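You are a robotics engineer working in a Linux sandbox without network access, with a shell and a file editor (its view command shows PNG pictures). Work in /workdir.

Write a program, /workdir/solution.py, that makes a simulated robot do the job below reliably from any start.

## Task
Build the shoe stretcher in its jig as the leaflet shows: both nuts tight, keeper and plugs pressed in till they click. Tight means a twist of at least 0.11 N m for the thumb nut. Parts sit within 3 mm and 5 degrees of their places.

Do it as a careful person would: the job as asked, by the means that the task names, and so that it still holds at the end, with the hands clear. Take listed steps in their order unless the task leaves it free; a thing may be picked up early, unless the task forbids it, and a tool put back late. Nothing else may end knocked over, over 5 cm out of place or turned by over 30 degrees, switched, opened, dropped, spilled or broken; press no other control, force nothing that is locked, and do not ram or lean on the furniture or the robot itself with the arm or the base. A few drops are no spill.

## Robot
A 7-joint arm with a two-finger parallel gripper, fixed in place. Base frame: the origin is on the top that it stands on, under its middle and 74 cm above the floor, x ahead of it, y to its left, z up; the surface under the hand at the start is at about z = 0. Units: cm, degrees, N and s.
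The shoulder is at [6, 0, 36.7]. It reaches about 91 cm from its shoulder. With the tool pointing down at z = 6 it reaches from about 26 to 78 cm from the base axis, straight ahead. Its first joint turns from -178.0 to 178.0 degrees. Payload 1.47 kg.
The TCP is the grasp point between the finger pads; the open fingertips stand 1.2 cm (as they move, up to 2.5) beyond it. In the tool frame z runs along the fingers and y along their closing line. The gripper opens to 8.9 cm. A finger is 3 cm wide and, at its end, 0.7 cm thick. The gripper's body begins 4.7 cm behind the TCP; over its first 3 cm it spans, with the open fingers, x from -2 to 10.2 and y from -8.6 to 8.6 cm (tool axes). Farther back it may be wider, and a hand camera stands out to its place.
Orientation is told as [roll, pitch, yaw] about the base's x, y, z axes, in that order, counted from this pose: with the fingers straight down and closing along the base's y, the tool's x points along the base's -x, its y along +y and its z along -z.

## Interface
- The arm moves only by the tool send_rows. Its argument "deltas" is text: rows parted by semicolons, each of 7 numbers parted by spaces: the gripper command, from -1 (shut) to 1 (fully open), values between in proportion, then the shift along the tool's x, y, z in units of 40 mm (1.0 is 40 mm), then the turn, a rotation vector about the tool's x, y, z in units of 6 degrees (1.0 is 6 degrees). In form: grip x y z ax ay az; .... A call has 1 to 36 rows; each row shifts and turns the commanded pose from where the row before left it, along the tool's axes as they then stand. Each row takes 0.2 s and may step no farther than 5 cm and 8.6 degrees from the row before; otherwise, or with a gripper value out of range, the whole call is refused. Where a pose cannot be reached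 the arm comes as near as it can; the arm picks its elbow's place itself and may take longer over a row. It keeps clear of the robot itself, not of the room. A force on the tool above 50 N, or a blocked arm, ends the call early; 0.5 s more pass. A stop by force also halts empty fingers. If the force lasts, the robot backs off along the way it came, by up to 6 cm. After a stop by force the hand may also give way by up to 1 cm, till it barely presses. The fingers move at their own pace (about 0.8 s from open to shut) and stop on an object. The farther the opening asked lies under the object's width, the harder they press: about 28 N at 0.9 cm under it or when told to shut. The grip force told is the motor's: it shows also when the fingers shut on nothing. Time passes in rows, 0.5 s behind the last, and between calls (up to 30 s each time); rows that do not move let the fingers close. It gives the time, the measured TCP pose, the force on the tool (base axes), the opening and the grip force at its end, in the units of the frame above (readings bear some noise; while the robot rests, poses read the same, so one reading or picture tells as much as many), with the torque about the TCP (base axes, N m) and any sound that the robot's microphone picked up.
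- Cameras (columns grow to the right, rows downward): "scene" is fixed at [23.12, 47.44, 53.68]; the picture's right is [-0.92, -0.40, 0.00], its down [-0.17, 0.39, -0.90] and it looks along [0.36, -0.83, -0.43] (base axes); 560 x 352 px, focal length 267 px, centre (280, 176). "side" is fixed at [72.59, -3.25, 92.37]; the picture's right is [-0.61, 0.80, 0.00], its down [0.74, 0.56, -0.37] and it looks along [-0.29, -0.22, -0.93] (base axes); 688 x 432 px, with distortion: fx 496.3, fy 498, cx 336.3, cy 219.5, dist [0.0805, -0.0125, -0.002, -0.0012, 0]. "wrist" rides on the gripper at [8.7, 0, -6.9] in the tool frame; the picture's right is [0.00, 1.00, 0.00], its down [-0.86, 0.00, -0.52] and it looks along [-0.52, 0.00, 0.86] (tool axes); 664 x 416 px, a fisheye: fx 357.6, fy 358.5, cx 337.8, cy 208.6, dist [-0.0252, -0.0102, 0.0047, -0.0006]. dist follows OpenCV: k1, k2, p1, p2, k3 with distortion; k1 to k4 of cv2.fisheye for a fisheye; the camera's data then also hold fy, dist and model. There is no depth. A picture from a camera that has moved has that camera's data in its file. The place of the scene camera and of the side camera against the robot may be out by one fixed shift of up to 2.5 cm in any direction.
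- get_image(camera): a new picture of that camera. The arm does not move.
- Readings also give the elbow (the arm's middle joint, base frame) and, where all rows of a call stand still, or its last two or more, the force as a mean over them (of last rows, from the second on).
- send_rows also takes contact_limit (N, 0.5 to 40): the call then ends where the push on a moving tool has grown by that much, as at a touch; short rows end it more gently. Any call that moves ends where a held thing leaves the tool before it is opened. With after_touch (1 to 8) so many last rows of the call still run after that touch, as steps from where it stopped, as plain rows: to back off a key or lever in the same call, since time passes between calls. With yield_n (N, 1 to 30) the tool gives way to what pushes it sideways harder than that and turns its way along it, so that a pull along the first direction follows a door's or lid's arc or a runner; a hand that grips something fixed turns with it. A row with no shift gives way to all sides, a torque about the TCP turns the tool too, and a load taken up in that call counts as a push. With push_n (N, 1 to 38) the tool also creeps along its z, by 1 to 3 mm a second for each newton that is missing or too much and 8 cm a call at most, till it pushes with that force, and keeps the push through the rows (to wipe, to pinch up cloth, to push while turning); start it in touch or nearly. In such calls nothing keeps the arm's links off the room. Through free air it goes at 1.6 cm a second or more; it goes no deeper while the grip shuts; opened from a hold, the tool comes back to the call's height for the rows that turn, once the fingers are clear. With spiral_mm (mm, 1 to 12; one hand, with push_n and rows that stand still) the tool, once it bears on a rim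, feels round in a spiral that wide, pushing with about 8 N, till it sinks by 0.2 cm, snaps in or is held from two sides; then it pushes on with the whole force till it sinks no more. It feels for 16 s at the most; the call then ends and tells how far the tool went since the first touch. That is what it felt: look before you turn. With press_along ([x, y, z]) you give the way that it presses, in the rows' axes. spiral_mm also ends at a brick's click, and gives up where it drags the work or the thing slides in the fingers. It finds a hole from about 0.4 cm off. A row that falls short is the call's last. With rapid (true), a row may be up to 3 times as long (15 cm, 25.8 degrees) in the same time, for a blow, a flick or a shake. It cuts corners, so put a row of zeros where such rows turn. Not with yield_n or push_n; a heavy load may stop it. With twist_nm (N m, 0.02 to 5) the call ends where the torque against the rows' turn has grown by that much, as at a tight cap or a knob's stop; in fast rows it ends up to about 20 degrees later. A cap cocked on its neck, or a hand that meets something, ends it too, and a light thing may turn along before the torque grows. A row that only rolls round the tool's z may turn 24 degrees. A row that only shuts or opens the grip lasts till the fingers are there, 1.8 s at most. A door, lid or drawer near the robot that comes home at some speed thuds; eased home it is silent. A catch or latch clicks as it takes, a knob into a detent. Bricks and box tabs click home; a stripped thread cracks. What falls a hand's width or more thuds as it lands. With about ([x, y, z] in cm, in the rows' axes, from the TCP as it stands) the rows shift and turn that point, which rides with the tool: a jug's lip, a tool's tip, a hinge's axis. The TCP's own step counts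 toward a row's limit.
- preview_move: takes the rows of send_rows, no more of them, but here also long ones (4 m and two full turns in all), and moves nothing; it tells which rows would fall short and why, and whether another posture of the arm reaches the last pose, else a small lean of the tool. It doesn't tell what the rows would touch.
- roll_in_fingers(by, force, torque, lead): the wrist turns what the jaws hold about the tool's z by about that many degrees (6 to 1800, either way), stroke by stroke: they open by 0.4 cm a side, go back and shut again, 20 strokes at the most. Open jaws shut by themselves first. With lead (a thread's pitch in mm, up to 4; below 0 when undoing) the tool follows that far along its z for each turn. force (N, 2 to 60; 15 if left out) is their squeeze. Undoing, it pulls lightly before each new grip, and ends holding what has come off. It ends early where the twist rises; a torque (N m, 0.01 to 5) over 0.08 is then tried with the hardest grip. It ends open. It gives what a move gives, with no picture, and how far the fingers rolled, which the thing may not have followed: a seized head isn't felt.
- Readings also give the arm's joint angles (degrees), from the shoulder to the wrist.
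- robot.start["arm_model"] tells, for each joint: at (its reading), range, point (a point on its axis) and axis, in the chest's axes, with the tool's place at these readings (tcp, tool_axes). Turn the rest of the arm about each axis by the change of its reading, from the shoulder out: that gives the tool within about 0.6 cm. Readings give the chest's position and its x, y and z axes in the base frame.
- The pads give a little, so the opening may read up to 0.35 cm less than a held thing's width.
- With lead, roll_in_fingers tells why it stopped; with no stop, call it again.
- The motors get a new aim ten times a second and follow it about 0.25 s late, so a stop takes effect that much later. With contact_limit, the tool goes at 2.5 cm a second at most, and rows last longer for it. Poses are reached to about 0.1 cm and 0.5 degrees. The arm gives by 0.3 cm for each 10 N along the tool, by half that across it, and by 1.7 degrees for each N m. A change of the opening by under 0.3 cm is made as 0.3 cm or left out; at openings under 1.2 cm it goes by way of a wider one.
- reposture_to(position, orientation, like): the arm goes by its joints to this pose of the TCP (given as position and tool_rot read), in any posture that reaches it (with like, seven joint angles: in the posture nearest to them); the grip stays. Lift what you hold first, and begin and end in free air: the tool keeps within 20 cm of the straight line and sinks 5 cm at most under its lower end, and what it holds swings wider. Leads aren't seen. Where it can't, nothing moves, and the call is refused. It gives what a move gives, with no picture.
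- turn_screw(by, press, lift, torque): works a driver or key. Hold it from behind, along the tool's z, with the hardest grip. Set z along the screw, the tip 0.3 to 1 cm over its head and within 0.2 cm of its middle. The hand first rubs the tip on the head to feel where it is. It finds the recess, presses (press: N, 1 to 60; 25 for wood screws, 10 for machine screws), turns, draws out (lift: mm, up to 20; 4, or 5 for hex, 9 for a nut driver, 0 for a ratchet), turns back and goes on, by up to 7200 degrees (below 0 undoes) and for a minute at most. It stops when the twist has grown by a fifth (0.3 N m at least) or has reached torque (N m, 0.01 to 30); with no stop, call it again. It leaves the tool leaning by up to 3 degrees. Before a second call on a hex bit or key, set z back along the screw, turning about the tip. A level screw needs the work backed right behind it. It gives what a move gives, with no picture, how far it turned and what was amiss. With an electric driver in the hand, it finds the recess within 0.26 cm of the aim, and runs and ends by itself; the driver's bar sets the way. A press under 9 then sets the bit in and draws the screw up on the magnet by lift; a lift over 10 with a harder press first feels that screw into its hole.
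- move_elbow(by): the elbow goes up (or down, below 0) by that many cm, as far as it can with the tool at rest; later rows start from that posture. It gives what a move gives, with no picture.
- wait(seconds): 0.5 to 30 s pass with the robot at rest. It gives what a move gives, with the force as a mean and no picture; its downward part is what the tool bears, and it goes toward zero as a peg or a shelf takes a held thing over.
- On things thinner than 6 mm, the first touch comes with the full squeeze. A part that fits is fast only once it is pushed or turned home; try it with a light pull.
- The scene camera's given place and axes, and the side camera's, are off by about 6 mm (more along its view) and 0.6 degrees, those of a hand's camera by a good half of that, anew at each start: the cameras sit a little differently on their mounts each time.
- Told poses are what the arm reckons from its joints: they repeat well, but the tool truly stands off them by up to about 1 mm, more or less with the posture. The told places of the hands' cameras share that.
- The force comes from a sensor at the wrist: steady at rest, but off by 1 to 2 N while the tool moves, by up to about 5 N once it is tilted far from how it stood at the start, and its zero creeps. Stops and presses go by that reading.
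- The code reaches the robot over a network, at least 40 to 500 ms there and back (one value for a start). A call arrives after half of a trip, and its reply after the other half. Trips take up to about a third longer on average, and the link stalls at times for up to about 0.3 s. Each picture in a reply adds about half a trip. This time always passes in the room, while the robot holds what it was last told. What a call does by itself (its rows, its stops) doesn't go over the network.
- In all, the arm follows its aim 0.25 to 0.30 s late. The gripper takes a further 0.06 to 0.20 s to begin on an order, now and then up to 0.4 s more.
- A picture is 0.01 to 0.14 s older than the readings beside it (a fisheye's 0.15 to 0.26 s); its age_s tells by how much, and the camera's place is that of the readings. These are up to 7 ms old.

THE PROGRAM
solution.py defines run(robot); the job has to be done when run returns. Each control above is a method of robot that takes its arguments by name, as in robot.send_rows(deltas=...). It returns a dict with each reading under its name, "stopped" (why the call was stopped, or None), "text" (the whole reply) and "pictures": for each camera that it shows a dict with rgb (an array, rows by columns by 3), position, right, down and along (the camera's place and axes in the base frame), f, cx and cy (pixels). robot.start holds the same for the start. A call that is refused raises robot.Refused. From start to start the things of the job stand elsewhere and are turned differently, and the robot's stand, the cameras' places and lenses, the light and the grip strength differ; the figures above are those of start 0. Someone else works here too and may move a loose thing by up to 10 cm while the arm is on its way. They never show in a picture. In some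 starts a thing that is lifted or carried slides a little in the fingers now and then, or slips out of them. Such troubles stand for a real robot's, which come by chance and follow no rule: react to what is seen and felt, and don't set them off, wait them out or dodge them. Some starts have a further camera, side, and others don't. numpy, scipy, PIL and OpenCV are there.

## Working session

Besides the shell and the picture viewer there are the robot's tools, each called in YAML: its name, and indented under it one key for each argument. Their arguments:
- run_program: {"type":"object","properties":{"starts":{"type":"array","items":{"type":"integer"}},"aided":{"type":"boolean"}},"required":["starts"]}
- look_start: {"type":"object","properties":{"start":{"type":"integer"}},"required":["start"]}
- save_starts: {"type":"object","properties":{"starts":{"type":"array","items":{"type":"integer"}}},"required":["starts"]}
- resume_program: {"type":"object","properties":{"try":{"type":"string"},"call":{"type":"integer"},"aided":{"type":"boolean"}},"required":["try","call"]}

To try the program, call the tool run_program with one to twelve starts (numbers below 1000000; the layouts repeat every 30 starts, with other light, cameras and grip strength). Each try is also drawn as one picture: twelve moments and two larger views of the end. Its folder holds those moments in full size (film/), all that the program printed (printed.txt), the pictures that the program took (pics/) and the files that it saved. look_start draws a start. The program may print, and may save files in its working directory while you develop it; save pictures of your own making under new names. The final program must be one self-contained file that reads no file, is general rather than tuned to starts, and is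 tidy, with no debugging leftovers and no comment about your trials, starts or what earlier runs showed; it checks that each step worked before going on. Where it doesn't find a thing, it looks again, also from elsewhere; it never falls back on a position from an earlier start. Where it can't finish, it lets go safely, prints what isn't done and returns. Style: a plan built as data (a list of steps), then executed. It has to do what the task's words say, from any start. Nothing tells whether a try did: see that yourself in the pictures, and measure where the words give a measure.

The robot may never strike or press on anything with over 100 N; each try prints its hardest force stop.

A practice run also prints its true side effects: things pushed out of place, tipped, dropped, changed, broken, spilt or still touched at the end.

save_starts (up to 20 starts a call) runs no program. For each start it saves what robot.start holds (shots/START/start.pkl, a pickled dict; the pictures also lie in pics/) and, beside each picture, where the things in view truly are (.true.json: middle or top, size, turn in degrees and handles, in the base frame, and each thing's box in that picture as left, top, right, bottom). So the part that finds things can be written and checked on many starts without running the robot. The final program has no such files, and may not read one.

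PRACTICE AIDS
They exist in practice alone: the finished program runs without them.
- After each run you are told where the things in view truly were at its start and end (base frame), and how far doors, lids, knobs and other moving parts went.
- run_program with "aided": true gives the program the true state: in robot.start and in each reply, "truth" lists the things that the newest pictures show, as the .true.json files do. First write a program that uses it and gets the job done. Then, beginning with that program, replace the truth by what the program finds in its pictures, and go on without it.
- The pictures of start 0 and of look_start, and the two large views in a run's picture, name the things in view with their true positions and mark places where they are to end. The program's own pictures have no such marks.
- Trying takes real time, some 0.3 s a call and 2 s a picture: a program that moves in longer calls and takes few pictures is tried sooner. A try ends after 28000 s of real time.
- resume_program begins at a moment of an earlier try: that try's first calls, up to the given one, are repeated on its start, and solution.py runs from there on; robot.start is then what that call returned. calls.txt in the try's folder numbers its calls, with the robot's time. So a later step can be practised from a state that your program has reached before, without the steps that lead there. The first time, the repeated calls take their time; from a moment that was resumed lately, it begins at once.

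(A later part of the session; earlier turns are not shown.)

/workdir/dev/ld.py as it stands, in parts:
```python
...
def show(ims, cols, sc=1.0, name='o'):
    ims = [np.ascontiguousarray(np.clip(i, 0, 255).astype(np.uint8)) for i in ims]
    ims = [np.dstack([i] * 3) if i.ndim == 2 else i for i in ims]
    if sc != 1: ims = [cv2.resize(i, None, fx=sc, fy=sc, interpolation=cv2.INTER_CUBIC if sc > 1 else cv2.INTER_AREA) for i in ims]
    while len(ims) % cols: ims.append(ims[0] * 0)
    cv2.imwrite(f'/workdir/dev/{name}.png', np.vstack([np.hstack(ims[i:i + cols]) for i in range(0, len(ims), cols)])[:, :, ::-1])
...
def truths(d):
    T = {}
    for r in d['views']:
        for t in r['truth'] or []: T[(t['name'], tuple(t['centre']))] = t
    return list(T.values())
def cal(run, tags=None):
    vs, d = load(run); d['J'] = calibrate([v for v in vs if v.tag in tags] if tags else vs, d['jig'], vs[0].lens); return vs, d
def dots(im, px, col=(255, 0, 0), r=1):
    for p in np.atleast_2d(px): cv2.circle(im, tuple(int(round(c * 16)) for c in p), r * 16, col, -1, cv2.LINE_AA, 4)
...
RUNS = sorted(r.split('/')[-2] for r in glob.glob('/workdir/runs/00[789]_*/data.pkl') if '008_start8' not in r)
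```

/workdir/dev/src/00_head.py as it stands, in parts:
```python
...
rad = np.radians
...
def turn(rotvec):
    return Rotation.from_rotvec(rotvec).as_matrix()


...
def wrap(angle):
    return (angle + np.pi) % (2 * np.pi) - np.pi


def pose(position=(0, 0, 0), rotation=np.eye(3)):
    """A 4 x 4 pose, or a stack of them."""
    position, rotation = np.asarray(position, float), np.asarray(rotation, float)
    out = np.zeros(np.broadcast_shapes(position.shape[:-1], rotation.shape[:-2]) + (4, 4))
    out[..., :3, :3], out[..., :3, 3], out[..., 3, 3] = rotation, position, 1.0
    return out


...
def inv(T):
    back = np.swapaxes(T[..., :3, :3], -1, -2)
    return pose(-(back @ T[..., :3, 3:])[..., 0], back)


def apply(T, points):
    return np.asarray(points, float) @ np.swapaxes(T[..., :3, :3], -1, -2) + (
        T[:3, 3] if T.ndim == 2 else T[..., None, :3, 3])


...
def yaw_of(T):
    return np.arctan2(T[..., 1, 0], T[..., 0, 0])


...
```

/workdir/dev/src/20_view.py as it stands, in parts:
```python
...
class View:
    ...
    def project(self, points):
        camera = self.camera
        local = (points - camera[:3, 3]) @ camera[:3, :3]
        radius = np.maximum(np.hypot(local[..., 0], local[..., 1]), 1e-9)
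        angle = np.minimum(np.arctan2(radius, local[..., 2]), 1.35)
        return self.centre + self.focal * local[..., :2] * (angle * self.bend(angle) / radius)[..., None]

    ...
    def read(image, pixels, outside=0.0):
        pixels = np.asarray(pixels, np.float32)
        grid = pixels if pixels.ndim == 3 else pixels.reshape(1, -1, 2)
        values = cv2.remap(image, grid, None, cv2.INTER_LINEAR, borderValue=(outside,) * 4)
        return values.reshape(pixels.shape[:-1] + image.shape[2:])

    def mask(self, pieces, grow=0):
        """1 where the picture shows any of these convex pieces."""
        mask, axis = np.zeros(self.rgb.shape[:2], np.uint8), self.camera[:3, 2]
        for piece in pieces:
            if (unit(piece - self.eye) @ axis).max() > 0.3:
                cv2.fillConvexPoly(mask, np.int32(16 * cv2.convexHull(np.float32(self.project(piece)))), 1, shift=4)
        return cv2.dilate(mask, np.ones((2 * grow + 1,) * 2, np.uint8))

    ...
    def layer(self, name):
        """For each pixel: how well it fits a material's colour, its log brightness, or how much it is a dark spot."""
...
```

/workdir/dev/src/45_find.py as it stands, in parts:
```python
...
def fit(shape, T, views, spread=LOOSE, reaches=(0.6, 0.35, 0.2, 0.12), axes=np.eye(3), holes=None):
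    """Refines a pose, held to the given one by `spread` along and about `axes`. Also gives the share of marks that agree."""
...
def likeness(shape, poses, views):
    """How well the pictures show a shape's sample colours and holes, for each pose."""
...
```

```bash
cd /workdir; cat dev/src/45_find.py
```

```text
# ---------------------------------------------------------------- fitting a shape to pictures

LOOSE = np.array([2.0, 2.0, 2.0, 0.5, 0.5, 0.5])
LEVEL = np.array([2.0, 2.0, 0.1, 0.004, 0.004, 0.5])


def outline(shape, T, view):
    """For each coloured piece: its colour, points of its outline that no other piece covers, and their normals."""
    hulls = []
    for piece, colour in shape.pieces:
        pixels = np.float32(view.project(apply(T, piece)))
        order = cv2.convexHull(pixels, returnPoints=False)[:, 0]
        sides = np.roll(pixels[order], -1, 0) - pixels[order]
        hulls.append((piece[order], pixels[order], unit(sides[:, ::-1] * (1, -1)), np.linalg.norm(sides, axis=1), colour))
    for corners, _, normals, lengths, colour in hulls:
        if colour is None:
            continue
        ends = np.cumsum(lengths)
        count = int(np.clip(ends[-1] / 2.5, 10, 60))
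        at = (np.arange(count) + 0.5) * ends[-1] / count
        side = np.searchsorted(ends, at)
        share = (1 - (ends[side] - at) / lengths[side])[:, None]
        points = corners[side] + share * (np.roll(corners, -1, 0)[side] - corners[side])
        beyond = view.project(apply(T, points)) + 1.5 * normals[side]
        free = view.sees(apply(T, points))
        for _, pixels, outward, _, other in hulls:
            if other is not None:
                free &= ((beyond[:, None] - pixels) * outward).sum(2).max(1) > 0.5
        if free.any():
            yield colour, points[free], normals[side][free]


def edge_marks(shape, T, view, reach):
    """Outline points with the pixels where their edges are found, the normals there, and how clear each edge is."""
    span = max(2.0, round(reach * view.scale(apply(T, shape.centre))))
    steps = np.arange(-span - 2, span + 2.1, 0.5)
    for colour, points, normals in outline(shape, T, view):
        pixels = view.project(apply(T, points))
        line = pixels[:, None] + steps[:, None] * normals[:, None]
        match, clear = view.read(view.layer(colour), line), view.read(view.clear, line)
        change = np.linalg.norm(ndimage.gaussian_filter1d(view.read(view.rgb, line), 1.4, axis=1, order=1, mode='nearest'), axis=2)
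        border = np.maximum(match[:, :-8], match[:, 1:-7]) * (1 - 0.85 * match[:, 8:]) * clear[:, :-8] * clear[:, 8:]
        best = (np.sqrt(change[:, 4:-4]) * border * (1 - 0.3 * (steps[4:-4] / span) ** 2)).argmax(1)
        rows = np.arange(len(best))
        before, peak, after = (change[rows, best + 4 + k] for k in (-1, 0, 1))
        offset = steps[best + 4] + np.clip(0.25 * (before - after) / np.minimum(before - 2 * peak + after, -1e-3), -0.5, 0.5)
        yield points, pixels + offset[:, None] * normals, normals, border[rows, best] * np.minimum(1, peak / 2.5)


HOLE_CELL = 0.04
HOLE_RADII = np.hypot(*np.meshgrid(*[np.arange(-13, 14) * HOLE_CELL] * 2))
HOLE_DISC, HOLE_RIM = soft((0.29 - HOLE_RADII) / 0.015), soft((0.09 - abs(HOLE_RADII - 0.44)) / 0.015)
HOLE_FILTER = np.float32(HOLE_RIM / HOLE_RIM.sum() - HOLE_DISC / HOLE_DISC.sum())


def hole_marks(holes, T, view, reach):
    """The same for holes: two marks for each, one across and one down the picture."""
    count = int(max(reach, 0.2) / HOLE_CELL)
    steps = np.arange(-count - 13, count + 14) * HOLE_CELL
    grid = np.stack(np.meshgrid(steps, steps, [0.0]), -1)[:, :, 0]
    for hole in holes:
        if unit(view.eye - apply(T, hole)) @ T[:3, 2] < 0.3 or not view.sees(apply(T, hole + ring(0.45, 0, 4))).all():
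            continue
        patch = view.read(view.layer('bright'), view.project(apply(T, hole + grid)))
        depth = cv2.matchTemplate(patch - patch.mean(), HOLE_FILTER, cv2.TM_CCORR)
        likeness = cv2.matchTemplate(patch, HOLE_FILTER, cv2.TM_CCOEFF_NORMED)
        row, col = np.unravel_index((np.minimum(depth, 0.6) * np.maximum(likeness, 0))[1:-1, 1:-1].argmax(), (2 * count - 1,) * 2)
        near = likeness[row:row + 3, col:col + 3]
        fine = [np.clip(0.5 * (a - c) / min(a - 2 * b + c, -1e-6), -1, 1) for a, b, c in (near[1], near[:, 1])]
        found = view.project(apply(T, hole + np.r_[(np.array([col, row]) + fine + 1 - count) * HOLE_CELL, 0]))
        clarity = soft((depth[row + 1, col + 1] - 0.1) / 0.02) * soft((near[1, 1] - 0.62) / 0.04)
        yield np.array([hole, hole]), np.array([found, found]), np.eye(2), np.full(2, clarity)


def fit(shape, T, views, spread=LOOSE, reaches=(0.6, 0.35, 0.2, 0.12), axes=np.eye(3), holes=None):
    """Refines a pose, held to the given one by `spread` along and about `axes`. Also gives the share of marks that agree."""
    start, holes = T, shape.holes if holes is None else holes
    prior = np.kron(np.eye(2), axes.T) / np.asarray(spread)[:, None]
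    agreed = 0.0
    for reach in reaches:
        centre, rows = apply(T, shape.centre), []
        for view in views:
            for marks, worth in ((list(edge_marks(shape, T, view, reach)), 16.0), (list(hole_marks(holes, T, view, reach)), None)):
                if marks:
                    points, found, normals, clarity = (np.concatenate(part) for part in zip(*marks))
                    points = apply(T, points)
                    pixels = view.project(points)
                    slope = np.stack([((view.project(points + 0.01 * e) - pixels) * normals).sum(1) / 0.01 for e in np.eye(3)], 1)
                    weight = np.full(len(points), min(1.0, worth / len(points)) if worth else 2.0)
                    rows.append((np.c_[slope, np.cross(points - centre, slope)], ((found - pixels) * normals).sum(1), clarity,
                                 weight, np.full(len(points), view.scale(centre))))
        if not rows:
            return T, 0.0
        J, miss, clarity, weight, scale = (np.concatenate(part) for part in zip(*rows))
        gone = np.r_[centre - apply(start, shape.centre), turn_of(T[:3, :3] @ start[:3, :3].T)]
        noise, step = np.hypot(0.35, 0.025 * scale), np.zeros(6)
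        for tolerance in np.maximum(np.array([1.0, 0.6, 0.35, 0.25])[:, None] * reach * scale, 1.5 * noise):
            w = weight * clarity / noise ** 2 / (1 + ((miss - J @ step) / tolerance) ** 2) ** 1.5
            step = np.linalg.solve(J.T @ (J * w[:, None]) + prior.T @ prior, J.T @ (w * miss) - prior.T @ prior @ gone)
        T = pose(centre + step[:3], turn(step[3:])) @ shifted(T, -centre)
        agreed = np.average(np.minimum(1, 1.6 * clarity) * soft(6 - 2 * abs(miss - J @ step) / noise), weights=weight)
    return T, agreed


def likeness(shape, poses, views):
    """How well the pictures show a shape's sample colours and holes, for each pose."""
    score = 0.0
    for points, layer, weight in shape.samples + [(hole[None], 'spot', 2.0 / len(shape.holes)) for hole in shape.holes]:
        world = apply(poses, points)
        values = np.array([view.value(layer, world, np.nan) for view in views])
        count = np.isfinite(values).sum(0)
        score = score + weight * ((np.nansum(values, 0) + 0.1) / (count + 0.3)).mean(-1)
    return score


def peaks(image, least, apart):
    """Pixels of the local maxima of an image, highest first."""
    rows, cols = np.nonzero((image >= cv2.dilate(image, np.ones((apart, apart), np.uint8))) & (image > least))
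    return np.c_[cols, rows][np.argsort(-image[rows, cols])].astype(float)


def blobs(view, colour, hidden=()):
    """Pixels in the middle of patches of a colour that are at least the size of a nut."""
    scale = view.focal[0] / (1.15 * view.eye[2])
    shown = view.layer(colour) * view.clear * (1 - view.mask(hidden, 2))
    inside = cv2.distanceTransform(np.uint8(cv2.GaussianBlur(shown, (0, 0), 0.22 * scale) > 0.42), cv2.DIST_L2, 3)
    near = cv2.dilate(inside, np.ones((int(1.5 * scale),) * 2, np.uint8)) < 3.2 * scale
    return peaks(cv2.GaussianBlur(inside, (0, 0), 0.25 * scale) * near, 0.2 * scale, int(1.4 * scale) | 1)


def thinned(points, apart):
    """Indices of the points that keep a distance from all earlier ones."""
    kept = []
    for index, point in enumerate(points):
        if not kept or np.linalg.norm(points[kept] - point, axis=1).min() > apart:
            kept.append(index)
    return kept


class Patches:
    """Square cut-outs of a colour layer round a point, one for each picture and each facing its camera."""

    def __init__(self, views, colour, centre, half, cell, hidden=()):
        self.centre, self.cell, self.count = centre, cell, int(half / cell)
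        steps = np.arange(-self.count, self.count + 1) * cell
        self.cuts = []
        for view in views:
            back = unit(view.eye - centre)
            right = unit(np.cross(back, view.camera[:3, 1]))
            axes = np.c_[right, np.cross(back, right), back]
            plane = centre + np.stack(np.meshgrid(steps, steps), -1) @ axes[:, :2].T
            pixels = view.project(plane)
            known = view.sees(plane) * (1 - view.read(np.float32(view.mask(hidden, 1)), pixels))
            if known.mean() > 0.1:
                values = np.float32((2 * view.read(view.layer(colour), pixels) - 1) * known)
                self.cuts.append((values, axes, np.linalg.norm(view.eye - centre)))
        self.weights = unit([1 / distance for _, _, distance in self.cuts]) ** 2 * cell * cell

    def spots(self, points, axes, distance):
        local = (points - self.centre) @ axes
        return local[..., :2] * (distance / (distance - local[..., 2:])) / self.cell

    def stamps(self, shape, poses, axes, distance, count):
        """Silhouettes of the shape; the holes that face the camera are left out."""
        masks = np.zeros((len(poses), 2 * count + 1, 2 * count + 1), np.float32)
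        layers = [(piece, 1.0) for piece, colour in shape.pieces if colour] + [(hole + ring(0.25, 0, 8), 0.0) for hole in shape.holes]
        for piece, value in layers:
            corners = np.int32(16 * (self.spots(apply(poses, piece), axes, distance) + count))
            for mask, hull, T in zip(masks, corners, poses):
                if value or T[:3, 2] @ axes[:, 2] > 0.3:
                    cv2.fillConvexPoly(mask, cv2.convexHull(hull), value, shift=4)
        return masks

    def gain(self, shape, T):
        """The area of the colour that a pose explains, less the area that it wrongly covers."""
        return sum(weight * (self.stamps(shape, T[None], axes, distance, self.count)[0] * values).sum()
                   for weight, (values, axes, distance) in zip(self.weights, self.cuts))

    def search(self, shape, rotations, floor):
        """For each rotation: the best pose near the centre that roughly rests on the floor, and its gain."""
        poses = pose(self.centre - rotations @ shape.centre, rotations)
        count = int(shape.size / self.cell) + 2
        shifts = box(*[np.arange(-1.6, 1.61, 0.16)] * 2, np.arange(-1.6, 1.61, 0.2))
        gains = np.zeros((len(poses), len(shifts)), np.float32)
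        for weight, (values, axes, distance) in zip(self.weights, self.cuts):
            at = np.clip(np.rint(self.spots(self.centre + shifts, axes, distance)).astype(int) + self.count - count,
                         0, 2 * (self.count - count))
            for row, mask in zip(gains, self.stamps(shape, poses, axes, distance, count)):
                row += weight * cv2.matchTemplate(values, mask, cv2.TM_CCORR)[at[:, 1], at[:, 0]]
        low = apply(poses, shape.points)[..., 2].min(1)[:, None] + shifts[:, 2]
        gains -= 0.4 * np.maximum(low - floor.at(self.centre + shifts, True) - 0.2, 0) + np.maximum(-low - 0.2, 0)
        best = gains.argmax(1)
        return shifted(poses, shifts[best]), gains[np.arange(len(poses)), best]


def attitudes(shape, fine):
    """Rotations in which a thing may lie, and for each whether it is one of its rests on a level floor."""
    tilts = [(tilt, 0) for tilt in shape.rests]
    if fine and shape.round and shape.grips:
        tilts += [(tilt, 1) for tilt in (25, 45, 70, 115, 158) if tilt < max(shape.rests)]
    if fine and shape is KEEPER:
        tilts += [(tilt, lean) for tilt in (0, 25, 53, 90, 135, 180) for lean in (-22, 1, 22)]
    out = []
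    for tilt, lean in tilts:
        level = tilt % 180 == 0 and abs(lean) < 2
        yaws = [0] if shape.round and level else np.arange(0, 180 if level else 360, 15 if fine else 24)
        out += [(turn(Z * rad(yaw)) @ turn(X * rad(lean)) @ turn(Y * rad(tilt)), lean == 0) for yaw in yaws]
    return np.array([rotation for rotation, _ in out]), np.array([rest for _, rest in out])


def unsupported(shape, T, floor):
    """How far a pose floats over the floor or sinks into it."""
    points = apply(T, shape.points)
    under = floor.at(points[:, None] + ring(0.25, 0, 6))
    return max((points[:, 2] - under.max(1)).min() - 0.1, 0) + max((under.min(1) - points[:, 2]).max() - 0.1, 0)


def find_small(shapes, point, views, floor, hidden=(), fine=False):
    """The shape and pose that best explain the patch of colour at a point, with the share of its outline that agrees."""
    found = []
    for colour in {shape.colour for shape in shapes}:
        kin = [shape for shape in shapes if shape.colour == colour]
        size = max(shape.size for shape in kin)
        coarse, sharp = (Patches(views, colour, point, size + 2.6, cell, hidden) for cell in (0.14, 0.07))
        for shape in kin if coarse.cuts else []:
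            rotations, rests = attitudes(shape, fine)
            poses, gains = coarse.search(shape, rotations, floor)
            order = np.argsort(-gains - 0.02 * rests)
            axes = rotations[order][:, :, 2] if shape.round else np.c_[rotations[order][:, :, 2], abs(rotations[order][:, :, 1])]
            tried = [order[k] for k in thinned(axes, 0.5)[:5 if fine else 1]]
            tried += [k for k in order if fine and rests[k] and rotations[k, 2, 2] ** 2 > 0.99][:2]
            for k in (k for k in set(tried) if gains[k] > max(0.5, 0.6 * gains.max())):
                axes = turn(Z * yaw_of(pose(rotation=rotations[k] @ turn(Z * np.pi / 2))))
                spread = np.r_[1, 1, 1, 0.01, 0.01, 0.3] if rests[k] else np.r_[1, 1, 1, 0.25, 0.25, 0.3]
                T, agreed = fit(shape, poses[k], views, spread, (0.35, 0.2, 0.12) if fine else (0.3, 0.2), axes)
                gain = sharp.gain(shape, T) - 0.5 * min(unsupported(shape, T, floor), 0.6) + 0.06 * rests[k] + 0.3 * agreed
                found.append((gain, shape, T, agreed))
    return max(found, key=lambda entry: entry[0])[1:] if found else (None, None, 0.0)


def find_by_holes(shapes, views, floor, wanted):
    """Upright poses of wooden things, as (score, shape, pose), found from the dark spots that may be their first hole."""
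    anchors = []
    for view in views:
        woody = cv2.blur(view.layer('wood'), (int(1.2 * view.focal[0] / view.eye[2]),) * 2) > 0.35
        spots = peaks(cv2.GaussianBlur(view.layer('spot'), (0, 0), 1.0) * view.clear * woody, 0.3, 5)[:150]
        for base in (0.0, 0.8, POCKET_FLOOR, JIG_TOP):
            points = view.at_height(spots, base + shapes[0].holes[0, 2])
            levels = floor.at(points[:, None] + np.r_[ring(1.5, 0, 6), ring(0, 0, 1)])
            anchors.append(points[wanted(points) & (abs(levels - base).min(1) < 0.05)])
    anchors = np.concatenate(anchors)
    anchors = anchors[thinned(anchors, 0.12)]
    found = []
    for shape in shapes if len(anchors) else []:
        rotations = turn(rad(np.arange(0, 360, 2 if shape.size > 5 else 4))[:, None] * Z)
        poses = pose(anchors[:, None] - rotations @ shape.holes[0], rotations)
        hint = sum(view.value('spot', apply(poses, shape.holes[1:]), 0.2).sum(-1) for view in views)
        poses = poses[np.arange(len(poses))[:, None], np.argsort(-hint, axis=1)[:, :10]].reshape(-1, 4, 4)
        scores = likeness(shape, poses, views)
        order = np.argsort(-scores)[:60]
        for k in order[thinned(apply(poses[order], box((-2, 2), [0], [0])).reshape(-1, 6), 1.0)[:4]]:
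            T, agreed = fit(shape, poses[k], views, np.r_[1, 1, 0.5, 0.02, 0.02, 0.2], (0.4, 0.25))
            found.append((likeness(shape, T[None], views)[0] + agreed - unsupported(shape, T, floor), shape, T))
    return sorted(found, key=lambda entry: -entry[0])


def find_spindle(views, wanted):
    """The spindle's pose, found from the red patches that may be its knob; and the share of its outline that agrees."""
    knobs = np.concatenate([view.at_height(blobs(view, 'red'), z) for view in views for z in (1.3, 2.2, 3.1, 4.0)])
    knobs = knobs[wanted(knobs)]
    if not len(knobs):
        return None, 0.0
    yaw, pitch = (v.ravel()[:, None] for v in np.meshgrid(rad(np.arange(0, 360, 2.5)), rad([-12, -6, 0, 6, 12])))
    rotations = turn(yaw * Z) @ turn(pitch * Y)
    poses = pose(knobs[thinned(knobs, 0.4)][:, None] + 9.4 * rotations[:, :, 0], rotations).reshape(-1, 4, 4)
    hint = sum(view.value('brass', apply(poses, [SPINDLE.centre]), 0.3)[:, 0] for view in views)
    poses = poses[np.argsort(-hint)[:400]]
    T = fit(SPINDLE, poses[likeness(SPINDLE, poses, views).argmax()], views, reaches=(0.8, 0.5))[0]
    return fit_spindle(T, views)


def fit_spindle(T, views, rolls=(0, -25, 25, -50, 50)):
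    """Refines the spindle's pose from several rolls about its rod."""
    fits = [fit(SPINDLE, T @ pose(rotation=turn(X * rad(roll))), views, reaches=(0.5, 0.3, 0.2, 0.12)) for roll in rolls]
    return max(fits, key=lambda entry: entry[1] - 0.03 * tilt_of(entry[0]))


def find_fixture(shape, jig, views, xs, ys):
    """The pose of the board or the leaflet, which stand near a given place beside the jig."""
    x, y, yaw = (v.ravel() for v in np.meshgrid(xs, ys, rad([-4.5, -3, -1.5, 0, 1.5, 3, 4.5])))
    poses = jig @ pose(np.c_[x, y, 0 * x], turn(yaw[:, None] * Z))
    scores = likeness(shape, poses, views)
    T, agreed = fit(shape, poses[scores.argmax()], views, np.r_[1, 1, 0.01, 1e-4, 1e-4, 0.05], (0.8, 0.5, 0.3))
    return T if agreed > 0.25 else None
```

```bash
cd /workdir; cat dev/src/50_hand.py dev/ld.py dev/collect.py dev/t_big.py
```

```text
# ---------------------------------------------------------------- moving the hand

class Hand:
    """Moves the hand by rows and keeps track of where it is."""

    def __init__(self, robot):
        self.robot, self.chain = robot, Chain(robot.start)
        self.lens = Lens()
        self.command, self.asked = 1.0, FULL_OPENING
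        self.load = np.zeros((0, 3))
        self.heard = ''
        self.note(robot.start)
        self.aim = self.pose

    def note(self, reply):
        self.reply = reply
        self.pose = pose(reply['position'], Rotation.from_euler('xyz', reply['tool_rot'], degrees=True).as_matrix() @ DOWN)
        self.joints, self.opening = rad(reply['joint angles']), reply['width']
        self.force = np.array(reply['ft_force'], float)
        self.heard += ' '.join(line for line in reply['text'].lower().splitlines() if 'sound' in line or 'heard' in line)
        return reply

    def rows(self, poses, step=4.0, swing=rad(8)):
        rows, last = [], self.aim
        for goal in poses:
            far, angle = gap(last, goal)
            count = max(1, math.ceil(far / step), math.ceil(angle / swing))
            for T in between(last, goal, np.arange(1, count + 1) / count):
                move = inv(last) @ T
                rows.append([self.command, *move[:3, 3] / 4, *turn_of(move[:3, :3]) / rad(6)])
                last = T
        return rows

    def send(self, rows, **options):
        text = '; '.join(' '.join('%.5f' % v for v in row) for row in rows)
        return self.note(self.robot.send_rows(deltas=text, **options))

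    def follow(self, poses, step=4.0, swing=rad(8), **options):
        """Goes through the poses in straight lines; tells whether it came to the last one unhindered."""
        rows = self.rows(poses, step, swing)
        for first in range(0, len(rows), 36):
            if self.send(rows[first:first + 36], **options)['stopped']:
                self.aim = self.pose
                return False
        far, angle = gap(self.pose, poses[-1])
        arrived = far < 0.3 and angle < rad(1.5)
        self.aim = between(poses[-1], self.pose, [0.3])[0] if arrived else self.pose
        return arrived

    def rise(self, height, step=2.0):
        return self.follow([shifted(self.aim, Z * height)], step)

    def set_opening(self, opening):
        self.asked = float(np.clip(opening, 0, FULL_OPENING))
        self.command = 2 * self.asked / FULL_OPENING - 1
        self.send([[self.command, 0, 0, 0, 0, 0, 0]])

    def look(self):
        picture = self.robot.get_image(camera='wrist')['pictures']['wrist']
        return View(picture, self.pose, self.opening, self.lens)

    def clearance(self, poses, q, heights, opening):
        """The least room, of fingers, load, body and arm, over the things on the bench for each pose."""
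        near = np.r_[finger_points(opening)[::3], self.load]
        return np.minimum(heights.room(apply(poses, np.r_[near, body_points(opening)]), True),
                          heights.room(link_points(self.chain.forward(q)[1]), True) - 1.0)

    def exits(self, T, q, heights):
        """Free ways up from a pose, lowest first, each as (poses, last posture)."""
        out = unit(np.r_[T[:2, 3] - self.chain.shoulder[:2], 0])
        radius = np.linalg.norm(T[:2, 3] - self.chain.shoulder[:2])
        ways = []
        for lift in (0, 4, 8, 13, 20, 28, 36):
            for slide in [0, np.clip(radius, 36, 66) - radius] if lift > 4 and not 36 < radius < 66 else [0]:
                first = min(lift, 5) if slide else lift
                way = [T, shifted(T, Z * first), shifted(T, Z * lift + out * slide)]
                fine = np.concatenate([between(a, b, np.linspace(0.25, 1, 4)) for a, b in zip(way, way[1:])])
                postures, reached = self.chain.solve(fine, q, 14)
                if reached.all() and (not slide or self.clearance(fine[3:], postures[3:], heights, self.opening).min() > 0.8):
                    ways.append((way[1:], postures[-1]))
                    break
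        return ways

    def route(self, goal, q_goal, heights, margin=2.0):
        """Poses that lead up, over whatever is in the way, and down to the goal; None if there are none."""
        q_now, reached = self.chain.solve(self.aim[None])
        if not reached[0]:
            q_now = self.chain.solve(self.aim[None], self.joints * (1, 1, 0, 1, 1, 1, 1))[0]
        starts = self.exits(self.aim, q_now[0], heights) or [([self.aim], q_now[0])]
        ends = self.exits(goal, q_goal, heights)
        pairs = sorted(((a, b) for a in starts for b in ends),
                       key=lambda p: p[0][0][-1][2, 3] + p[1][0][-1][2, 3] + max(p[0][0][-1][2, 3], p[1][0][-1][2, 3]))
        for (up, qa), (down, qb) in pairs:
            count = max(2, math.ceil((abs(qb - qa) * (2.2, 2.2, 1, 1.6, 1, 1, 1)).max() / rad(7)))
            q = qa + (qb - qa) * np.linspace(0, 1, count + 1)[:, None]
            over = self.chain.forward(q)[0]
            if self.clearance(over, q, heights, self.opening).min() > margin:
                way = [self.aim] + up + list(over[1:-1]) + down[::-1] + [goal]
                return [b for a, b in zip(way, way[1:]) if gap(a, b) > (1e-3, 0) or gap(a, b)[1] > 1e-3]
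        return None

    def travel(self, goal, q_goal, heights):
        for _ in range(3):
            way = self.route(goal, q_goal, heights)
            if way is None:
                way = self.route(goal, q_goal, heights, 0.5)
            if way is None:
                raise Trouble('no free way for the hand')
            if not way or self.follow(way):
                return
            if self.reply['stopped']:
                raise Trouble('stopped on the way: %s' % self.reply['stopped'])
            self.straighten()
        raise Trouble('the hand does not come to its place')

    def straighten(self):
        """Brings the arm back to the elbow-up posture, in free air."""
        q, reached = self.chain.solve(self.pose[None])
        if reached[0] and abs(q[0] - self.joints).max() > rad(12):
            try:
                self.note(self.robot.reposture_to(position=self.reply['position'], orientation=self.reply['tool_rot'],
                                                  like=[float(a) for a in np.degrees(q[0])]))
            except self.robot.Refused:
                return
            self.aim = self.pose

    def camera_poses(self, target, distance, slants, headings):
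        """Tool poses from which the camera looks at the target, for each slant from the vertical and each heading."""
        slant, heading = (v.ravel() for v in np.meshgrid(slants, headings))
        axes = hand_axes(heading, rad(31.1) - slant)
        eye = target - distance * axes @ CAMERA_MOUNT[:3, 2]
        return pose(eye - axes @ CAMERA_MOUNT[:3, 3], axes)


import pickle, glob, sys, time, os
for f in sorted(glob.glob('/workdir/dev/src/*.py')): exec(compile(open(f).read(), f, 'exec'))
np.set_printoptions(precision=3, suppress=True, linewidth=200)
def load(run):
    d = pickle.load(open(f'/workdir/runs/{run}/data.pkl', 'rb')); m = Lens(); vs = []
    for r in d['views']:
        v = View(r['pic'], r['hand'], r['opening'], m); v.tag = r['tag']; v.raw = r; vs.append(v)
    return vs, d
def show(ims, cols, sc=1.0, name='o'):
    ims = [np.ascontiguousarray(np.clip(i, 0, 255).astype(np.uint8)) for i in ims]
    ims = [np.dstack([i] * 3) if i.ndim == 2 else i for i in ims]
    if sc != 1: ims = [cv2.resize(i, None, fx=sc, fy=sc, interpolation=cv2.INTER_CUBIC if sc > 1 else cv2.INTER_AREA) for i in ims]
    while len(ims) % cols: ims.append(ims[0] * 0)
    cv2.imwrite(f'/workdir/dev/{name}.png', np.vstack([np.hstack(ims[i:i + cols]) for i in range(0, len(ims), cols)])[:, :, ::-1])
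def crop(v, P, half=40, sc=4):
    u = v.project(np.array(P, float)); g = np.stack(np.meshgrid(*[(np.arange(2 * half * sc) + .5) / sc - half] * 2), -1) + u
    return cv2.remap(v.rgb, np.float32(g), None, cv2.INTER_CUBIC), lambda px: (px - u + half) * sc - .5
def truths(d):
    T = {}
    for r in d['views']:
        for t in r['truth'] or []: T[(t['name'], tuple(t['centre']))] = t
    return list(T.values())
def cal(run, tags=None):
    vs, d = load(run); d['J'] = calibrate([v for v in vs if v.tag in tags] if tags else vs, d['jig'], vs[0].lens); return vs, d
def dots(im, px, col=(255, 0, 0), r=1):
    for p in np.atleast_2d(px): cv2.circle(im, tuple(int(round(c * 16)) for c in p), r * 16, col, -1, cv2.LINE_AA, 4)
def tpose(t): return flat(*t['centre'][:2], t['foot_top_z'][0], rad(t['yaw']))
def ortho(v, T, xr, yr, sc=50, plane='z', at=0.0):
    a = np.arange(xr[0], xr[1], 1 / sc); b = np.arange(yr[1], yr[0], -1 / sc); A, B = np.meshgrid(a, b); C = A * 0 + at
    P = np.stack(dict(z=[A, B, C], y=[A, C, B], x=[C, A, B])[plane], -1)
    im = cv2.remap(v.rgb, np.float32(v.project(P @ T[:3, :3].T + T[:3, 3])), None, cv2.INTER_CUBIC)
    im = np.ascontiguousarray(np.clip(im * 1.15, 0, 255).astype(np.uint8))
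    for x in range(math.ceil(xr[0]), math.ceil(xr[1])):
        for y in range(math.ceil(yr[0]), math.ceil(yr[1])):
            cv2.drawMarker(im, (int((x - xr[0]) * sc), int((yr[1] - y) * sc)), (0, 255, 255) if x and y else (255, 0, 255), cv2.MARKER_CROSS, 5)
    return im
def fullcrop(v, pts, size=(640, 400), pad=12):
    u = v.project(pts); c = (u.min(0) + u.max(0)) / 2; sc = min(np.array(size) / (u.max(0) - u.min(0) + 2 * pad))
    g = (np.stack(np.meshgrid(np.arange(size[0]), np.arange(size[1])), -1) - np.array(size) / 2) / sc + c
    im = np.ascontiguousarray(np.clip(cv2.remap(v.rgb, np.float32(g), None, cv2.INTER_CUBIC) * 1.15, 0, 255).astype(np.uint8))
    return im, lambda px: (px - c) * sc + np.array(size) / 2
def aimed(v, T):
    return min(T, key=lambda t: np.linalg.norm(v.project(np.array(t['centre'])) - v.centre) + 1e4 * (t['name'] not in v.tag))
RUNS = sorted(r.split('/')[-2] for r in glob.glob('/workdir/runs/00[789]_*/data.pkl') if '008_start8' not in r)
import pickle
def run(robot):
    h = Hand(robot); log = open('log.txt', 'w'); data = []; truth = {}
    H = Heights(27.5)
    for p in robot_stand(): H.add(p)
    def snap(tag):
        d = robot.get_image(camera='wrist'); p = d['pictures']['wrist']
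        data.append(dict(tag=tag, pic=p, hand=h.pose, aim=h.aim, opening=h.opening, truth=d.get('truth'), joints=h.joints))
        return View(p, h.pose, h.opening, h.lens)
    def view(tag, target, dist, slants, headings, heights, want=None):
        G = np.concatenate([h.camera_poses(np.array(target), d, slants, headings) for d in np.atleast_1d(dist)])
        q, ok = h.chain.solve(G); ok &= h.clearance(G, q, heights, FULL_OPENING) > 2.5
        ok &= abs(q[:, 6]) < rad(150)
        if not ok.any(): print(tag, 'none', file=log); return None
        cam = G @ CAMERA_MOUNT
        cost = np.arccos(np.clip(-cam[:, 2, 2], -1, 1)) * 3 + (abs(q - h.joints).sum(1) * .1 if want is None else abs(wrap(yaw_of(G @ pose(rotation=DOWN)) - want)))
        i = np.where(ok, cost, 1e9).argmin()
        try: h.travel(G[i], q[i], heights)
        except Trouble as e:
            print(tag, e, h.pose[:3, 3], np.degrees(h.joints).round(), G[i][:3, 3], np.degrees(q[i]).round(), file=log, flush=True); return None
        print(tag, np.degrees(q[i]).round(), np.degrees(h.joints).round(), np.round(gap(h.pose, G[i]), 3), h.reply['clock'], file=log, flush=True)
        if abs(h.joints[2]) > rad(35) and h.pose[2, 3] > 10:
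            t0 = h.reply['clock']; h.straighten(); print('   straighten', np.degrees(h.joints).round(), np.round(gap(h.pose, G[i]), 3), h.reply['clock'] - t0, file=log)
        return snap(tag)
    np.random.seed(int(abs(h.pose[0, 3]) * 100))
    try:
        if h.pose[2, 3] < 32: h.rise(32 - h.pose[2, 3])
        az = h.chain.azimuth(h.pose); heads = rad(np.arange(0, 360, 15))
        vs = []
        for da in (0, -.8, .8):
            v = view('over', [6 + 45 * np.cos(az + da), 45 * np.sin(az + da), 0], 48, rad([0, 10]), heads, H)
            vs.append(v); J = spot_jig(vs)
            if J is not None: break
        print('jig', J[:2, 3], np.degrees(yaw_of(J)), file=log)
        jy = yaw_of(J)
        for x, w in ((-25, 1), (0, -1), (25, 1)):
            view('survey', apply(J, [x, 8, 0]), [43, 48], rad([0, 10, 20, 30]), jy + rad([-90, 90, -75, 75, -105, 105, -60, 60, -120, 120]), H, jy + w * np.pi / 2)
        H2 = Heights(4.7)
        for p in robot_stand(): H2.add(p)
        for k in range(14): H2.add(apply(J, box((-26, 26), (22 + k, 50), (7 + 2 * k,))))
        H2.add(apply(J, box((44, 90), (-5, 50), (27,))))
        for w, x, sl in ((90, 0, [10]), (-90, 0, [25, 15])):
            view('jig', apply(J, [x, 0, 1.6]), [21, 24], rad(sl), jy + rad(w + np.array([0, -15, 15, -30, 30])), H2, jy + rad(w))
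        for d in data:
            for t in d['truth']: truth[(t['name'], tuple(t['centre']))] = t
        for t in truth.values():
            odd = t['tilt'] > 3 or t['name'] in ('heel block', 'spreader spindle')
            if t['name'].split()[-1] in 'half plug nut keeper block spindle link' and t['name'] != 'knurled nut' and (odd or np.random.rand() < .35):
                big = t['name'] in ('toe half', 'spreader spindle'); w0 = np.random.rand() * 6.28
                view(t['name'], t['centre'], [22, 27] if big else [18, 22, 27], rad([15, 25, 35]), heads, H2, w0)
                view(t['name'], t['centre'], [22, 27] if big else [18, 22, 27], rad([35, 45]), heads, H2, float(yaw_of(h.pose @ pose(rotation=DOWN))) + 1.6)
                if t['name'] != 'spreader spindle' and t['tilt'] > 30:
                    c = np.array(t['centre']) + (8 * np.array([np.cos(rad(t['yaw'])), np.sin(rad(t['yaw'])), 0]) if big else 0)
                    view('low ' + t['name'], c, [20, 24, 27], rad([60]), heads, H2, w0 + 3.5)
    except Exception:
        import traceback; traceback.print_exc(file=log); print('FAILED')
    pickle.dump(dict(views=data, jig=J), open('data.pkl', 'wb')); log.close()
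exec(open('ld.py').read())
def floor_of(J,B):
    f=Heights(); f.add(apply(J,prism(JIG_OUTLINE,0,JIG_TOP)))
    for p in POCKETS: f.add(apply(J,prism(p,0,0)),POCKET_FLOOR,True)
    for p,_ in BOARD.pieces: f.add(apply(B,p))
    for h in BOARD.holes: f.add(apply(B,h+ring(.45,0,8)),1.0,True)
    return f
def err(T,t,c=(0,0,0)): return np.r_[apply(T,c)[:2]-t['centre'][:2],apply(T,c)[2]-t['centre'][2],np.degrees(wrap(yaw_of(T)-rad(t['yaw']))),np.degrees(tilt_of(T))-t['tilt']].round(2)
if __name__=='__main__':
  for r in RUNS:
    vs,d=cal(r); J=d['J']; T=truths(d); sv=[v for v in vs if v.tag in('survey','over')]; t0=time.time(); out=[]
    by=lambda n:[t for t in T if t['name']==n]
    def near(n,P): return min(by(n),key=lambda t:np.linalg.norm(P[:2,3]-t['centre'][:2]))
    B=find_fixture(BOARD,J,sv,np.arange(2,12,.7),np.arange(12.5,18,.5)); L=find_fixture(LEAFLET,J,sv,np.arange(-10,6,1.),np.arange(21,29,.5)); t1=time.time()
    out+=['B',err(B,near('parts board',B))[[0,1,3]],'L',err(L,near('leaflet',L),(0,9.65,0))[[0,1,3]] if L is not None and by('leaflet') else None]
    f=floor_of(J,B)
    def wanted(p): q=apply(inv(J),p); return (abs(q[:,0])<50)&(q[:,1]>-28)&(q[:,1]<40)&~((apply(inv(L),p)[:,1]>0)&(abs(apply(inv(L),p)[:,0])<21))
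    F=find_by_holes(list(TOES.values()),sv,f,wanted); t2=time.time()
    for s,sh,P in F[:2]: out+=['T',round(s,1),err(P,near('toe half',P),(0,0,2.15))]
    out+=[[round(x[0],1) for x in F[2:4]]]
    F=find_by_holes([HEEL],sv,f,wanted); t3=time.time()
    if by('heel block'): out+=['\n    H',[round(x[0],1) for x in F[:3]],err(F[0][2],near('heel block',F[0][2]),(0,0,2.3))]
    P,q=find_spindle(sv,wanted); out+=['S',round(q,2),err(P,near('spreader spindle',P))]
    print(r[4:],*out,np.diff([t0,t1,t2,t3,time.time()]).round(1))
```

```bash
cd /workdir; python - <<'E'
s=open('dev/src/20_view.py').read()
old=s[s.index("        pixels = np.asarray(pixels, np.float32)\n        grid"):s.index("    def mask(self")]
new='''        listed = np.asarray(pixels, np.float32).reshape(-1, 2)
        grid = np.resize(listed, (len(listed) // 256 + 1, 256, 2))
        values = cv2.remap(image, grid, None, cv2.INTER_LINEAR, borderValue=(outside,) * 4)
        return values.reshape((-1,) + image.shape[2:])[:len(listed)].reshape(np.shape(pixels)[:-1] + image.shape[2:])

'''
open('dev/src/20_view.py','w').write(s.replace(old,new))
E
cd dev; time python t_big.py 2>&1 | tail -60
```

```text
start28 B [ 0.04 -0.02 -0.09] L [ 0.05 -0.22 -0.2 ] T 3.7 [ 0.03 -0.05  0.   -0.15  0.32] T 3.7 [ 0.04 -0.01 -0.16  0.3   0.29] [np.float64(3.6), np.float64(3.6)] 
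    H [np.float64(3.7), np.float64(3.4), np.float64(3.1)] [ 0.19  0.   -0.01  0.34  0.01] S 0.67 [-0.04 -0.04 -0.1   0.56  0.3 ] [0.3 0.7 0.2 0.5]
Traceback (most recent call last):
  File "/workdir/dev/t_big.py", line 18, in <module>
    F=find_by_holes(list(TOES.values()),sv,f,wanted); t2=time.time()
  File "/workdir/dev/src/45_find.py", line 250, in find_by_holes
    anchors.append(points[wanted(points) & (abs(levels - base).min(1) < 0.05)])
                          ~~~~~~^^^^^^^^
  File "/workdir/dev/t_big.py", line 17, in wanted
    def wanted(p): q=apply(inv(J),p); return (abs(q[:,0])<50)&(q[:,1]>-28)&(q[:,1]<40)&~((apply(inv(L),p)[:,1]>0)&(abs(apply(inv(L),p)[:,0])<21))
                                                                                                ~~~^^^
  File "/workdir/dev/src/00_head.py", line 50, in inv
    back = np.swapaxes(T[..., :3, :3], -1, -2)
                       ~^^^^^^^^^^^^^
TypeError: 'NoneType' object is not subscriptable
real	0m3.525s
user	0m4.277s
sys	0m0.275s
```

```bash
cd /workdir/dev; cat > t_l.py <<'E'
exec(open('ld.py').read())
ims=[]
for r in RUNS:
    vs,d=cal(r); J=d['J']; T=truths(d); sv=[v for v in vs if v.tag in('survey','over')]
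    shape=LEAFLET
    x, y, yaw = (v.ravel() for v in np.meshgrid(np.arange(-10,6,1.),np.arange(21,29,.5), rad([-4.5, -3, -1.5, 0, 1.5, 3, 4.5])))
    poses = J @ pose(np.c_[x, y, 0 * x], turn(yaw[:, None] * Z))
    scores = likeness(shape, poses, sv)
    P, agreed = fit(shape, poses[scores.argmax()], sv, np.r_[1, 1, 0.01, 1e-4, 1e-4, 0.05], (0.8, 0.5, 0.3))
    t=[t for t in T if t['name']=='leaflet']
    t=min(t,key=lambda t:np.linalg.norm(P[:2,3]-t['centre'][:2])) if t else None
    print(r,round(scores.max(),2),round(agreed,2),(apply(P,(0,9.65,0))-t['centre'])[:2].round(2) if t else None,(apply(poses[scores.argmax()],(0,9.65,0))-t['centre'])[:2].round(2) if t else None, np.degrees(wrap(yaw_of(P)-rad(t['yaw']))).round(1), apply(inv(J),P[:3,3]).round(1))
    if len(ims)<6 and agreed<.3:
        for v in sv[-3:]:
            im=np.ascontiguousarray(v.rgb.astype(np.uint8)); dots(im,v.project(apply(P,shape.samples[0][0]))); ims.append(im)
show(ims,3,.75)
E
python t_l.py
```

```text
007_start28 0.84 0.31 [ 0.05 -0.22] [ 0.23 -0.14] -0.2 [ 2.3 24.9 -0. ]
007_start3 0.87 0.25 [-0.1  -0.04] [-0.37 -0.26] 0.0 [ 0.8 24.8  0. ]
008_start12 0.76 0.25 [ 0.   -0.03] [-0.26  0.01] -0.2 [-1.  25.3  0. ]
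008_start20 0.87 0.36 [0.11 0.08] [-0.07 -0.11] -0.1 [-6.1 25.2  0. ]
008_start6 0.9 0.45 [ 0.03 -0.02] [ 0.   -0.05] 0.1 [-2. 24.  0.]
009_start10 0.84 0.25 [ 0.03 -0.06] [-0.26 -0.01] -0.1 [-1.  25.3  0. ]
009_start11 0.89 0.25 [ 0.38 -0.14] [0.41 0.11] -0.2 [-0.9 25.3  0. ]
009_start14 0.89 0.41 [ 0.2  -0.03] [0.24 0.23] -0.2 [ 0.2 24.5  0. ]
009_start15 0.87 0.38 [0.05 0.06] [ 0.16 -0.25] 0.1 [-4.1 24.8  0. ]
009_start16 0.85 0.39 [-0.05 -0.07] [-0.16 -0.15] 0.1 [-1.1 24.6 -0. ]
009_start19 0.86 0.29 [-0.04  0.07] [0.35 0.26] -0.2 [-2.4 23.8  0. ]
009_start8 0.76 0.37 [-0.03  0.08] [ 0.04 -0.3 ] 0.5 [-3.3 24.9  0. ]
009_start9 0.83 0.3 [0.12 0.01] [0.42 0.16] 0.1 [ 0.7 25.4  0. ]
```

View /workdir/dev/o.png

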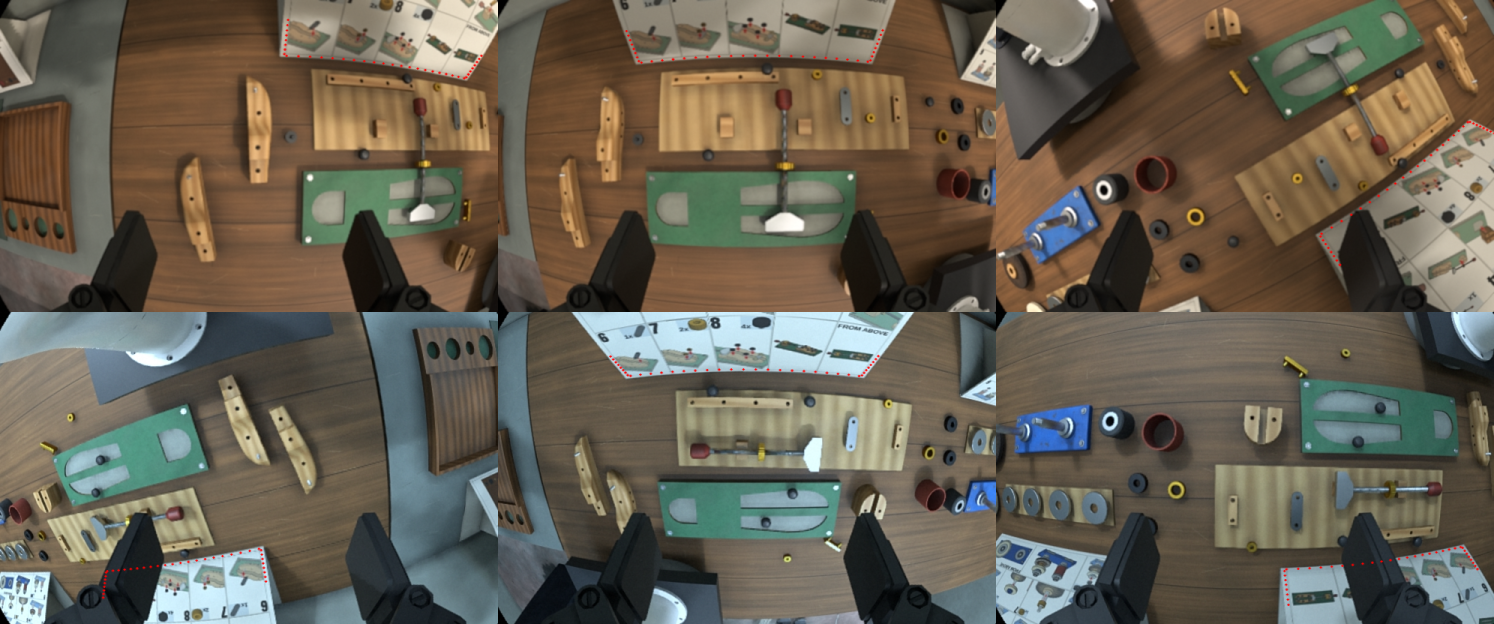

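```bash
cd /workdir/dev; python - <<'E'
s=open('src/45_find.py').read()
s=s.replace("""    T, agreed = fit(shape, poses[scores.argmax()], views, np.r_[1, 1, 0.01, 1e-4, 1e-4, 0.05], (0.8, 0.5, 0.3))
    return T if agreed > 0.25 else None
""","""    if scores.max() < 0.4:
        return None
    return fit(shape, poses[scores.argmax()], views, np.r_[1, 1, 0.01, 1e-4, 1e-4, 0.05], (0.8, 0.5, 0.3))[0]
""")
open('src/45_find.py','w').write(s)
s=open('t_big.py').read()
s=s.replace("round(x[0],1)","float(round(x[0],1))")
open('t_big.py','w').write(s)
E
time python t_big.py 2>&1 | tail -60
```

```text
start28 B [ 0.04 -0.02 -0.09] L [ 0.05 -0.22 -0.2 ] T 3.7 [ 0.03 -0.05  0.   -0.15  0.32] T 3.7 [ 0.04 -0.01 -0.16  0.3   0.29] [3.6, 3.6] 
    H [3.7, 3.4, 3.1] [ 0.19  0.   -0.01  0.34  0.01] S 0.67 [-0.04 -0.04 -0.1   0.56  0.3 ] [0.3 0.8 0.2 0.6]
start3 B [-0.07 -0.01  0.18] L [-0.1  -0.04  0.03] T 3.5 [ 0.07 -0.   -0.01 -0.11  1.05] T 3.4 [ 0.51 -0.01  0.01 -6.75  1.84] [3.4, 3.3] 
    H [3.9, 2.6, 2.5] [ 0.05  0.02 -0.03 -0.72  0.17] S 0.6 [-0.06 -0.03 -0.1  -0.3   0.57] [0.5 1.4 0.4 0.9]
start12 B [-0.05 -0.04 -0.26] L [ 0.   -0.03 -0.16] T 3.7 [-0.1  -0.07 -0.01  0.12  0.02] T 3.7 [ 0.01 -0.52 -0.02  6.8   1.37] [3.2, 3.2] 
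    H [3.9, 3.1, 2.5] [ 0.03 -0.08 -0.08 -0.24  0.13] S 0.79 [-0.02 -0.02 -0.02 -0.15  0.96] [0.3 0.6 0.2 0.6]
start20 B [-0.07  0.03  0.17] L [ 0.11  0.08 -0.1 ] T 3.6 [-0.01  0.07 -0.05 -0.17  0.55] T 3.6 [-0.12  0.5  -0.04 -6.85  1.94] [3.4, 3.4] 
    H [3.5, 3.0, 2.8] [-0.08 -0.08 -0.25  0.19  0.07] S 0.62 [ 0.04  0.02 -0.03  0.51 -0.92] [0.3 0.7 0.2 0.6]
start6 B [0.02 0.06 0.11] L [ 0.03 -0.02  0.08] T 3.6 [ 0.26  0.27  0.15 -6.44  2.06] T 3.5 [-0.08 -0.02  0.14  0.19  0.58] [3.3, 3.2] 
    H [4.2, 3.6, 3.3] [ 0.06 -0.02 -0.09  0.1   0.19] S 0.82 [ 0.05  0.04 -0.06  0.24  0.74] [0.4 1.5 0.4 0.9]
start10 B [-0.09 -0.09 -0.13] L [ 0.03 -0.06 -0.06] T 3.4 [-0.05 -0.02  0.01  0.16  0.92] T 3.4 [-0.01  0.44  0.01 -6.67  1.36] [3.0, 3.0] 
    H [4.0, 3.2, 3.2] [-0.05  0.   -0.07  0.51  0.11] S 0.68 [-0.03 -0.01 -0.18 -0.2  -0.17] [0.4 1.  0.3 0.8]
start11 B [ 0.16 -0.19 -0.42] L [ 0.38 -0.14 -0.21] T 3.2 [-0.26  0.48 -0.16 -6.19  1.05] T 3.1 [ 0.07  0.14 -0.33  0.12  0.2 ] [2.5, 2.0] 
    H [3.9, 3.3, 2.7] [-0.1  -0.02  0.09 -0.7   0.08] S 0.76 [ 0.15 -0.07 -0.17 -0.38  1.38] [0.3 0.6 0.2 0.6]
start14 B [-0.02 -0.04 -0.18] L [ 0.2  -0.03 -0.16] T 3.8 [ 0.05  0.   -0.08 -0.52  0.35] T 3.8 [ 0.09  0.45 -0.07 -7.13  1.5 ] [3.7, 3.7] 
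    H [3.8, 3.7, 2.5] [-0.1  -0.1  -0.05  0.    0.26] S 0.65 [ 0.06 -0.   -0.22  0.01  0.74] [0.3 0.8 0.3 0.7]
start15 B [-0.01 -0.07 -0.17] L [0.05 0.06 0.07] T 3.3 [ 0.08  0.    0.15 -0.53  0.43] T 3.3 [-0.47  0.01  0.12 -7.47  1.93] [3.2, 3.2] 
    H [3.7, 3.2, 2.9] [ 0.09 -0.1  -0.28 -0.54  0.08] S 0.81 [ 0.04 -0.03 -0.01  0.09  2.59] [0.4 1.2 0.3 0.8]
start16 B [-0.11 -0.06 -0.56] L [-0.05 -0.07  0.1 ] T 3.5 [ 0.07 -0.06  0.   -0.61  0.53] T 3.5 [ 0.22 -0.5   0.    6.14  1.35] [3.4, 3.4] 
    H [2.6, 2.1, 2.1] [  22.25   45.52   -0.4  -158.78    0.06] S 0.82 [ 0.02 -0.05 -0.02 -0.55  0.53] [0.3 0.8 0.3 0.7]
start19 B [-0.05 -0.02 -0.2 ] L [-0.04  0.07 -0.17] T 3.6 [-0.45 -0.02 -0.03 -6.91  1.87] T 3.6 [ 0.02  0.02  0.03 -0.16  0.38] [3.5, 3.5] 
    H [3.7, 3.6, 2.4] [ 0.17  0.07 -0.27  0.53  0.07] S 0.84 [ 0.06 -0.01 -0.06 -0.07  1.01] [0.3 0.7 0.2 0.6]
start8 B [-0.06 -0.13 -0.02] L [-0.03  0.08  0.52] T 3.5 [-0.09 -0.04 -0.05 -0.19  0.43] T 3.5 [-0.11 -0.1   0.04  0.06  0.36] [3.5, 3.4] 
    H [3.8, 3.0, 2.7] [ 0.02  0.03 -0.07 -0.09  0.07] S 0.54 [-0.03 -0.07  0.02 -0.07 -0.22] [0.2 0.3 0.1 0.4]
start9 B [ 0.09 -0.09 -0.15] L [0.12 0.01 0.12] T 3.1 [-0.32 -0.03  0.17 -6.68  1.39] T 3.1 [ 0.15 -0.12  0.18  0.67  0.63] [2.8, 2.8] 
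    H [3.6, 2.7, 2.6] [-0.2   0.3   0.58 -0.29  0.45] S 0.63 [ 0.07 -0.01 -0.05  0.73 -2.16] [0.3 1.  0.3 0.7]
real	0m33.022s
user	0m37.995s
sys	0m0.472s
```

```bash
cd /workdir/dev; cat > t_l.py <<'E'
exec(open('ld.py').read())
ims=[]
for r in ['009_start16','009_start11']:
    vs,d=cal(r); J=d['J']; T=truths(d); sv=[v for v in vs if v.tag in('survey','over')]
    for v in sv[-3:]:
        im=np.ascontiguousarray(v.rgb.astype(np.uint8)); dots(im,v.project(np.array([t['centre'] for t in T if t['name']=='heel block']))); ims.append(im)
    for v in sv[-3:]: ims.append(np.dstack([v.layer('wood'),v.layer('wood'),v.layer('spot')])*255)
show(ims,3,.75)
E
python t_l.py
```

```text
(no output)
```

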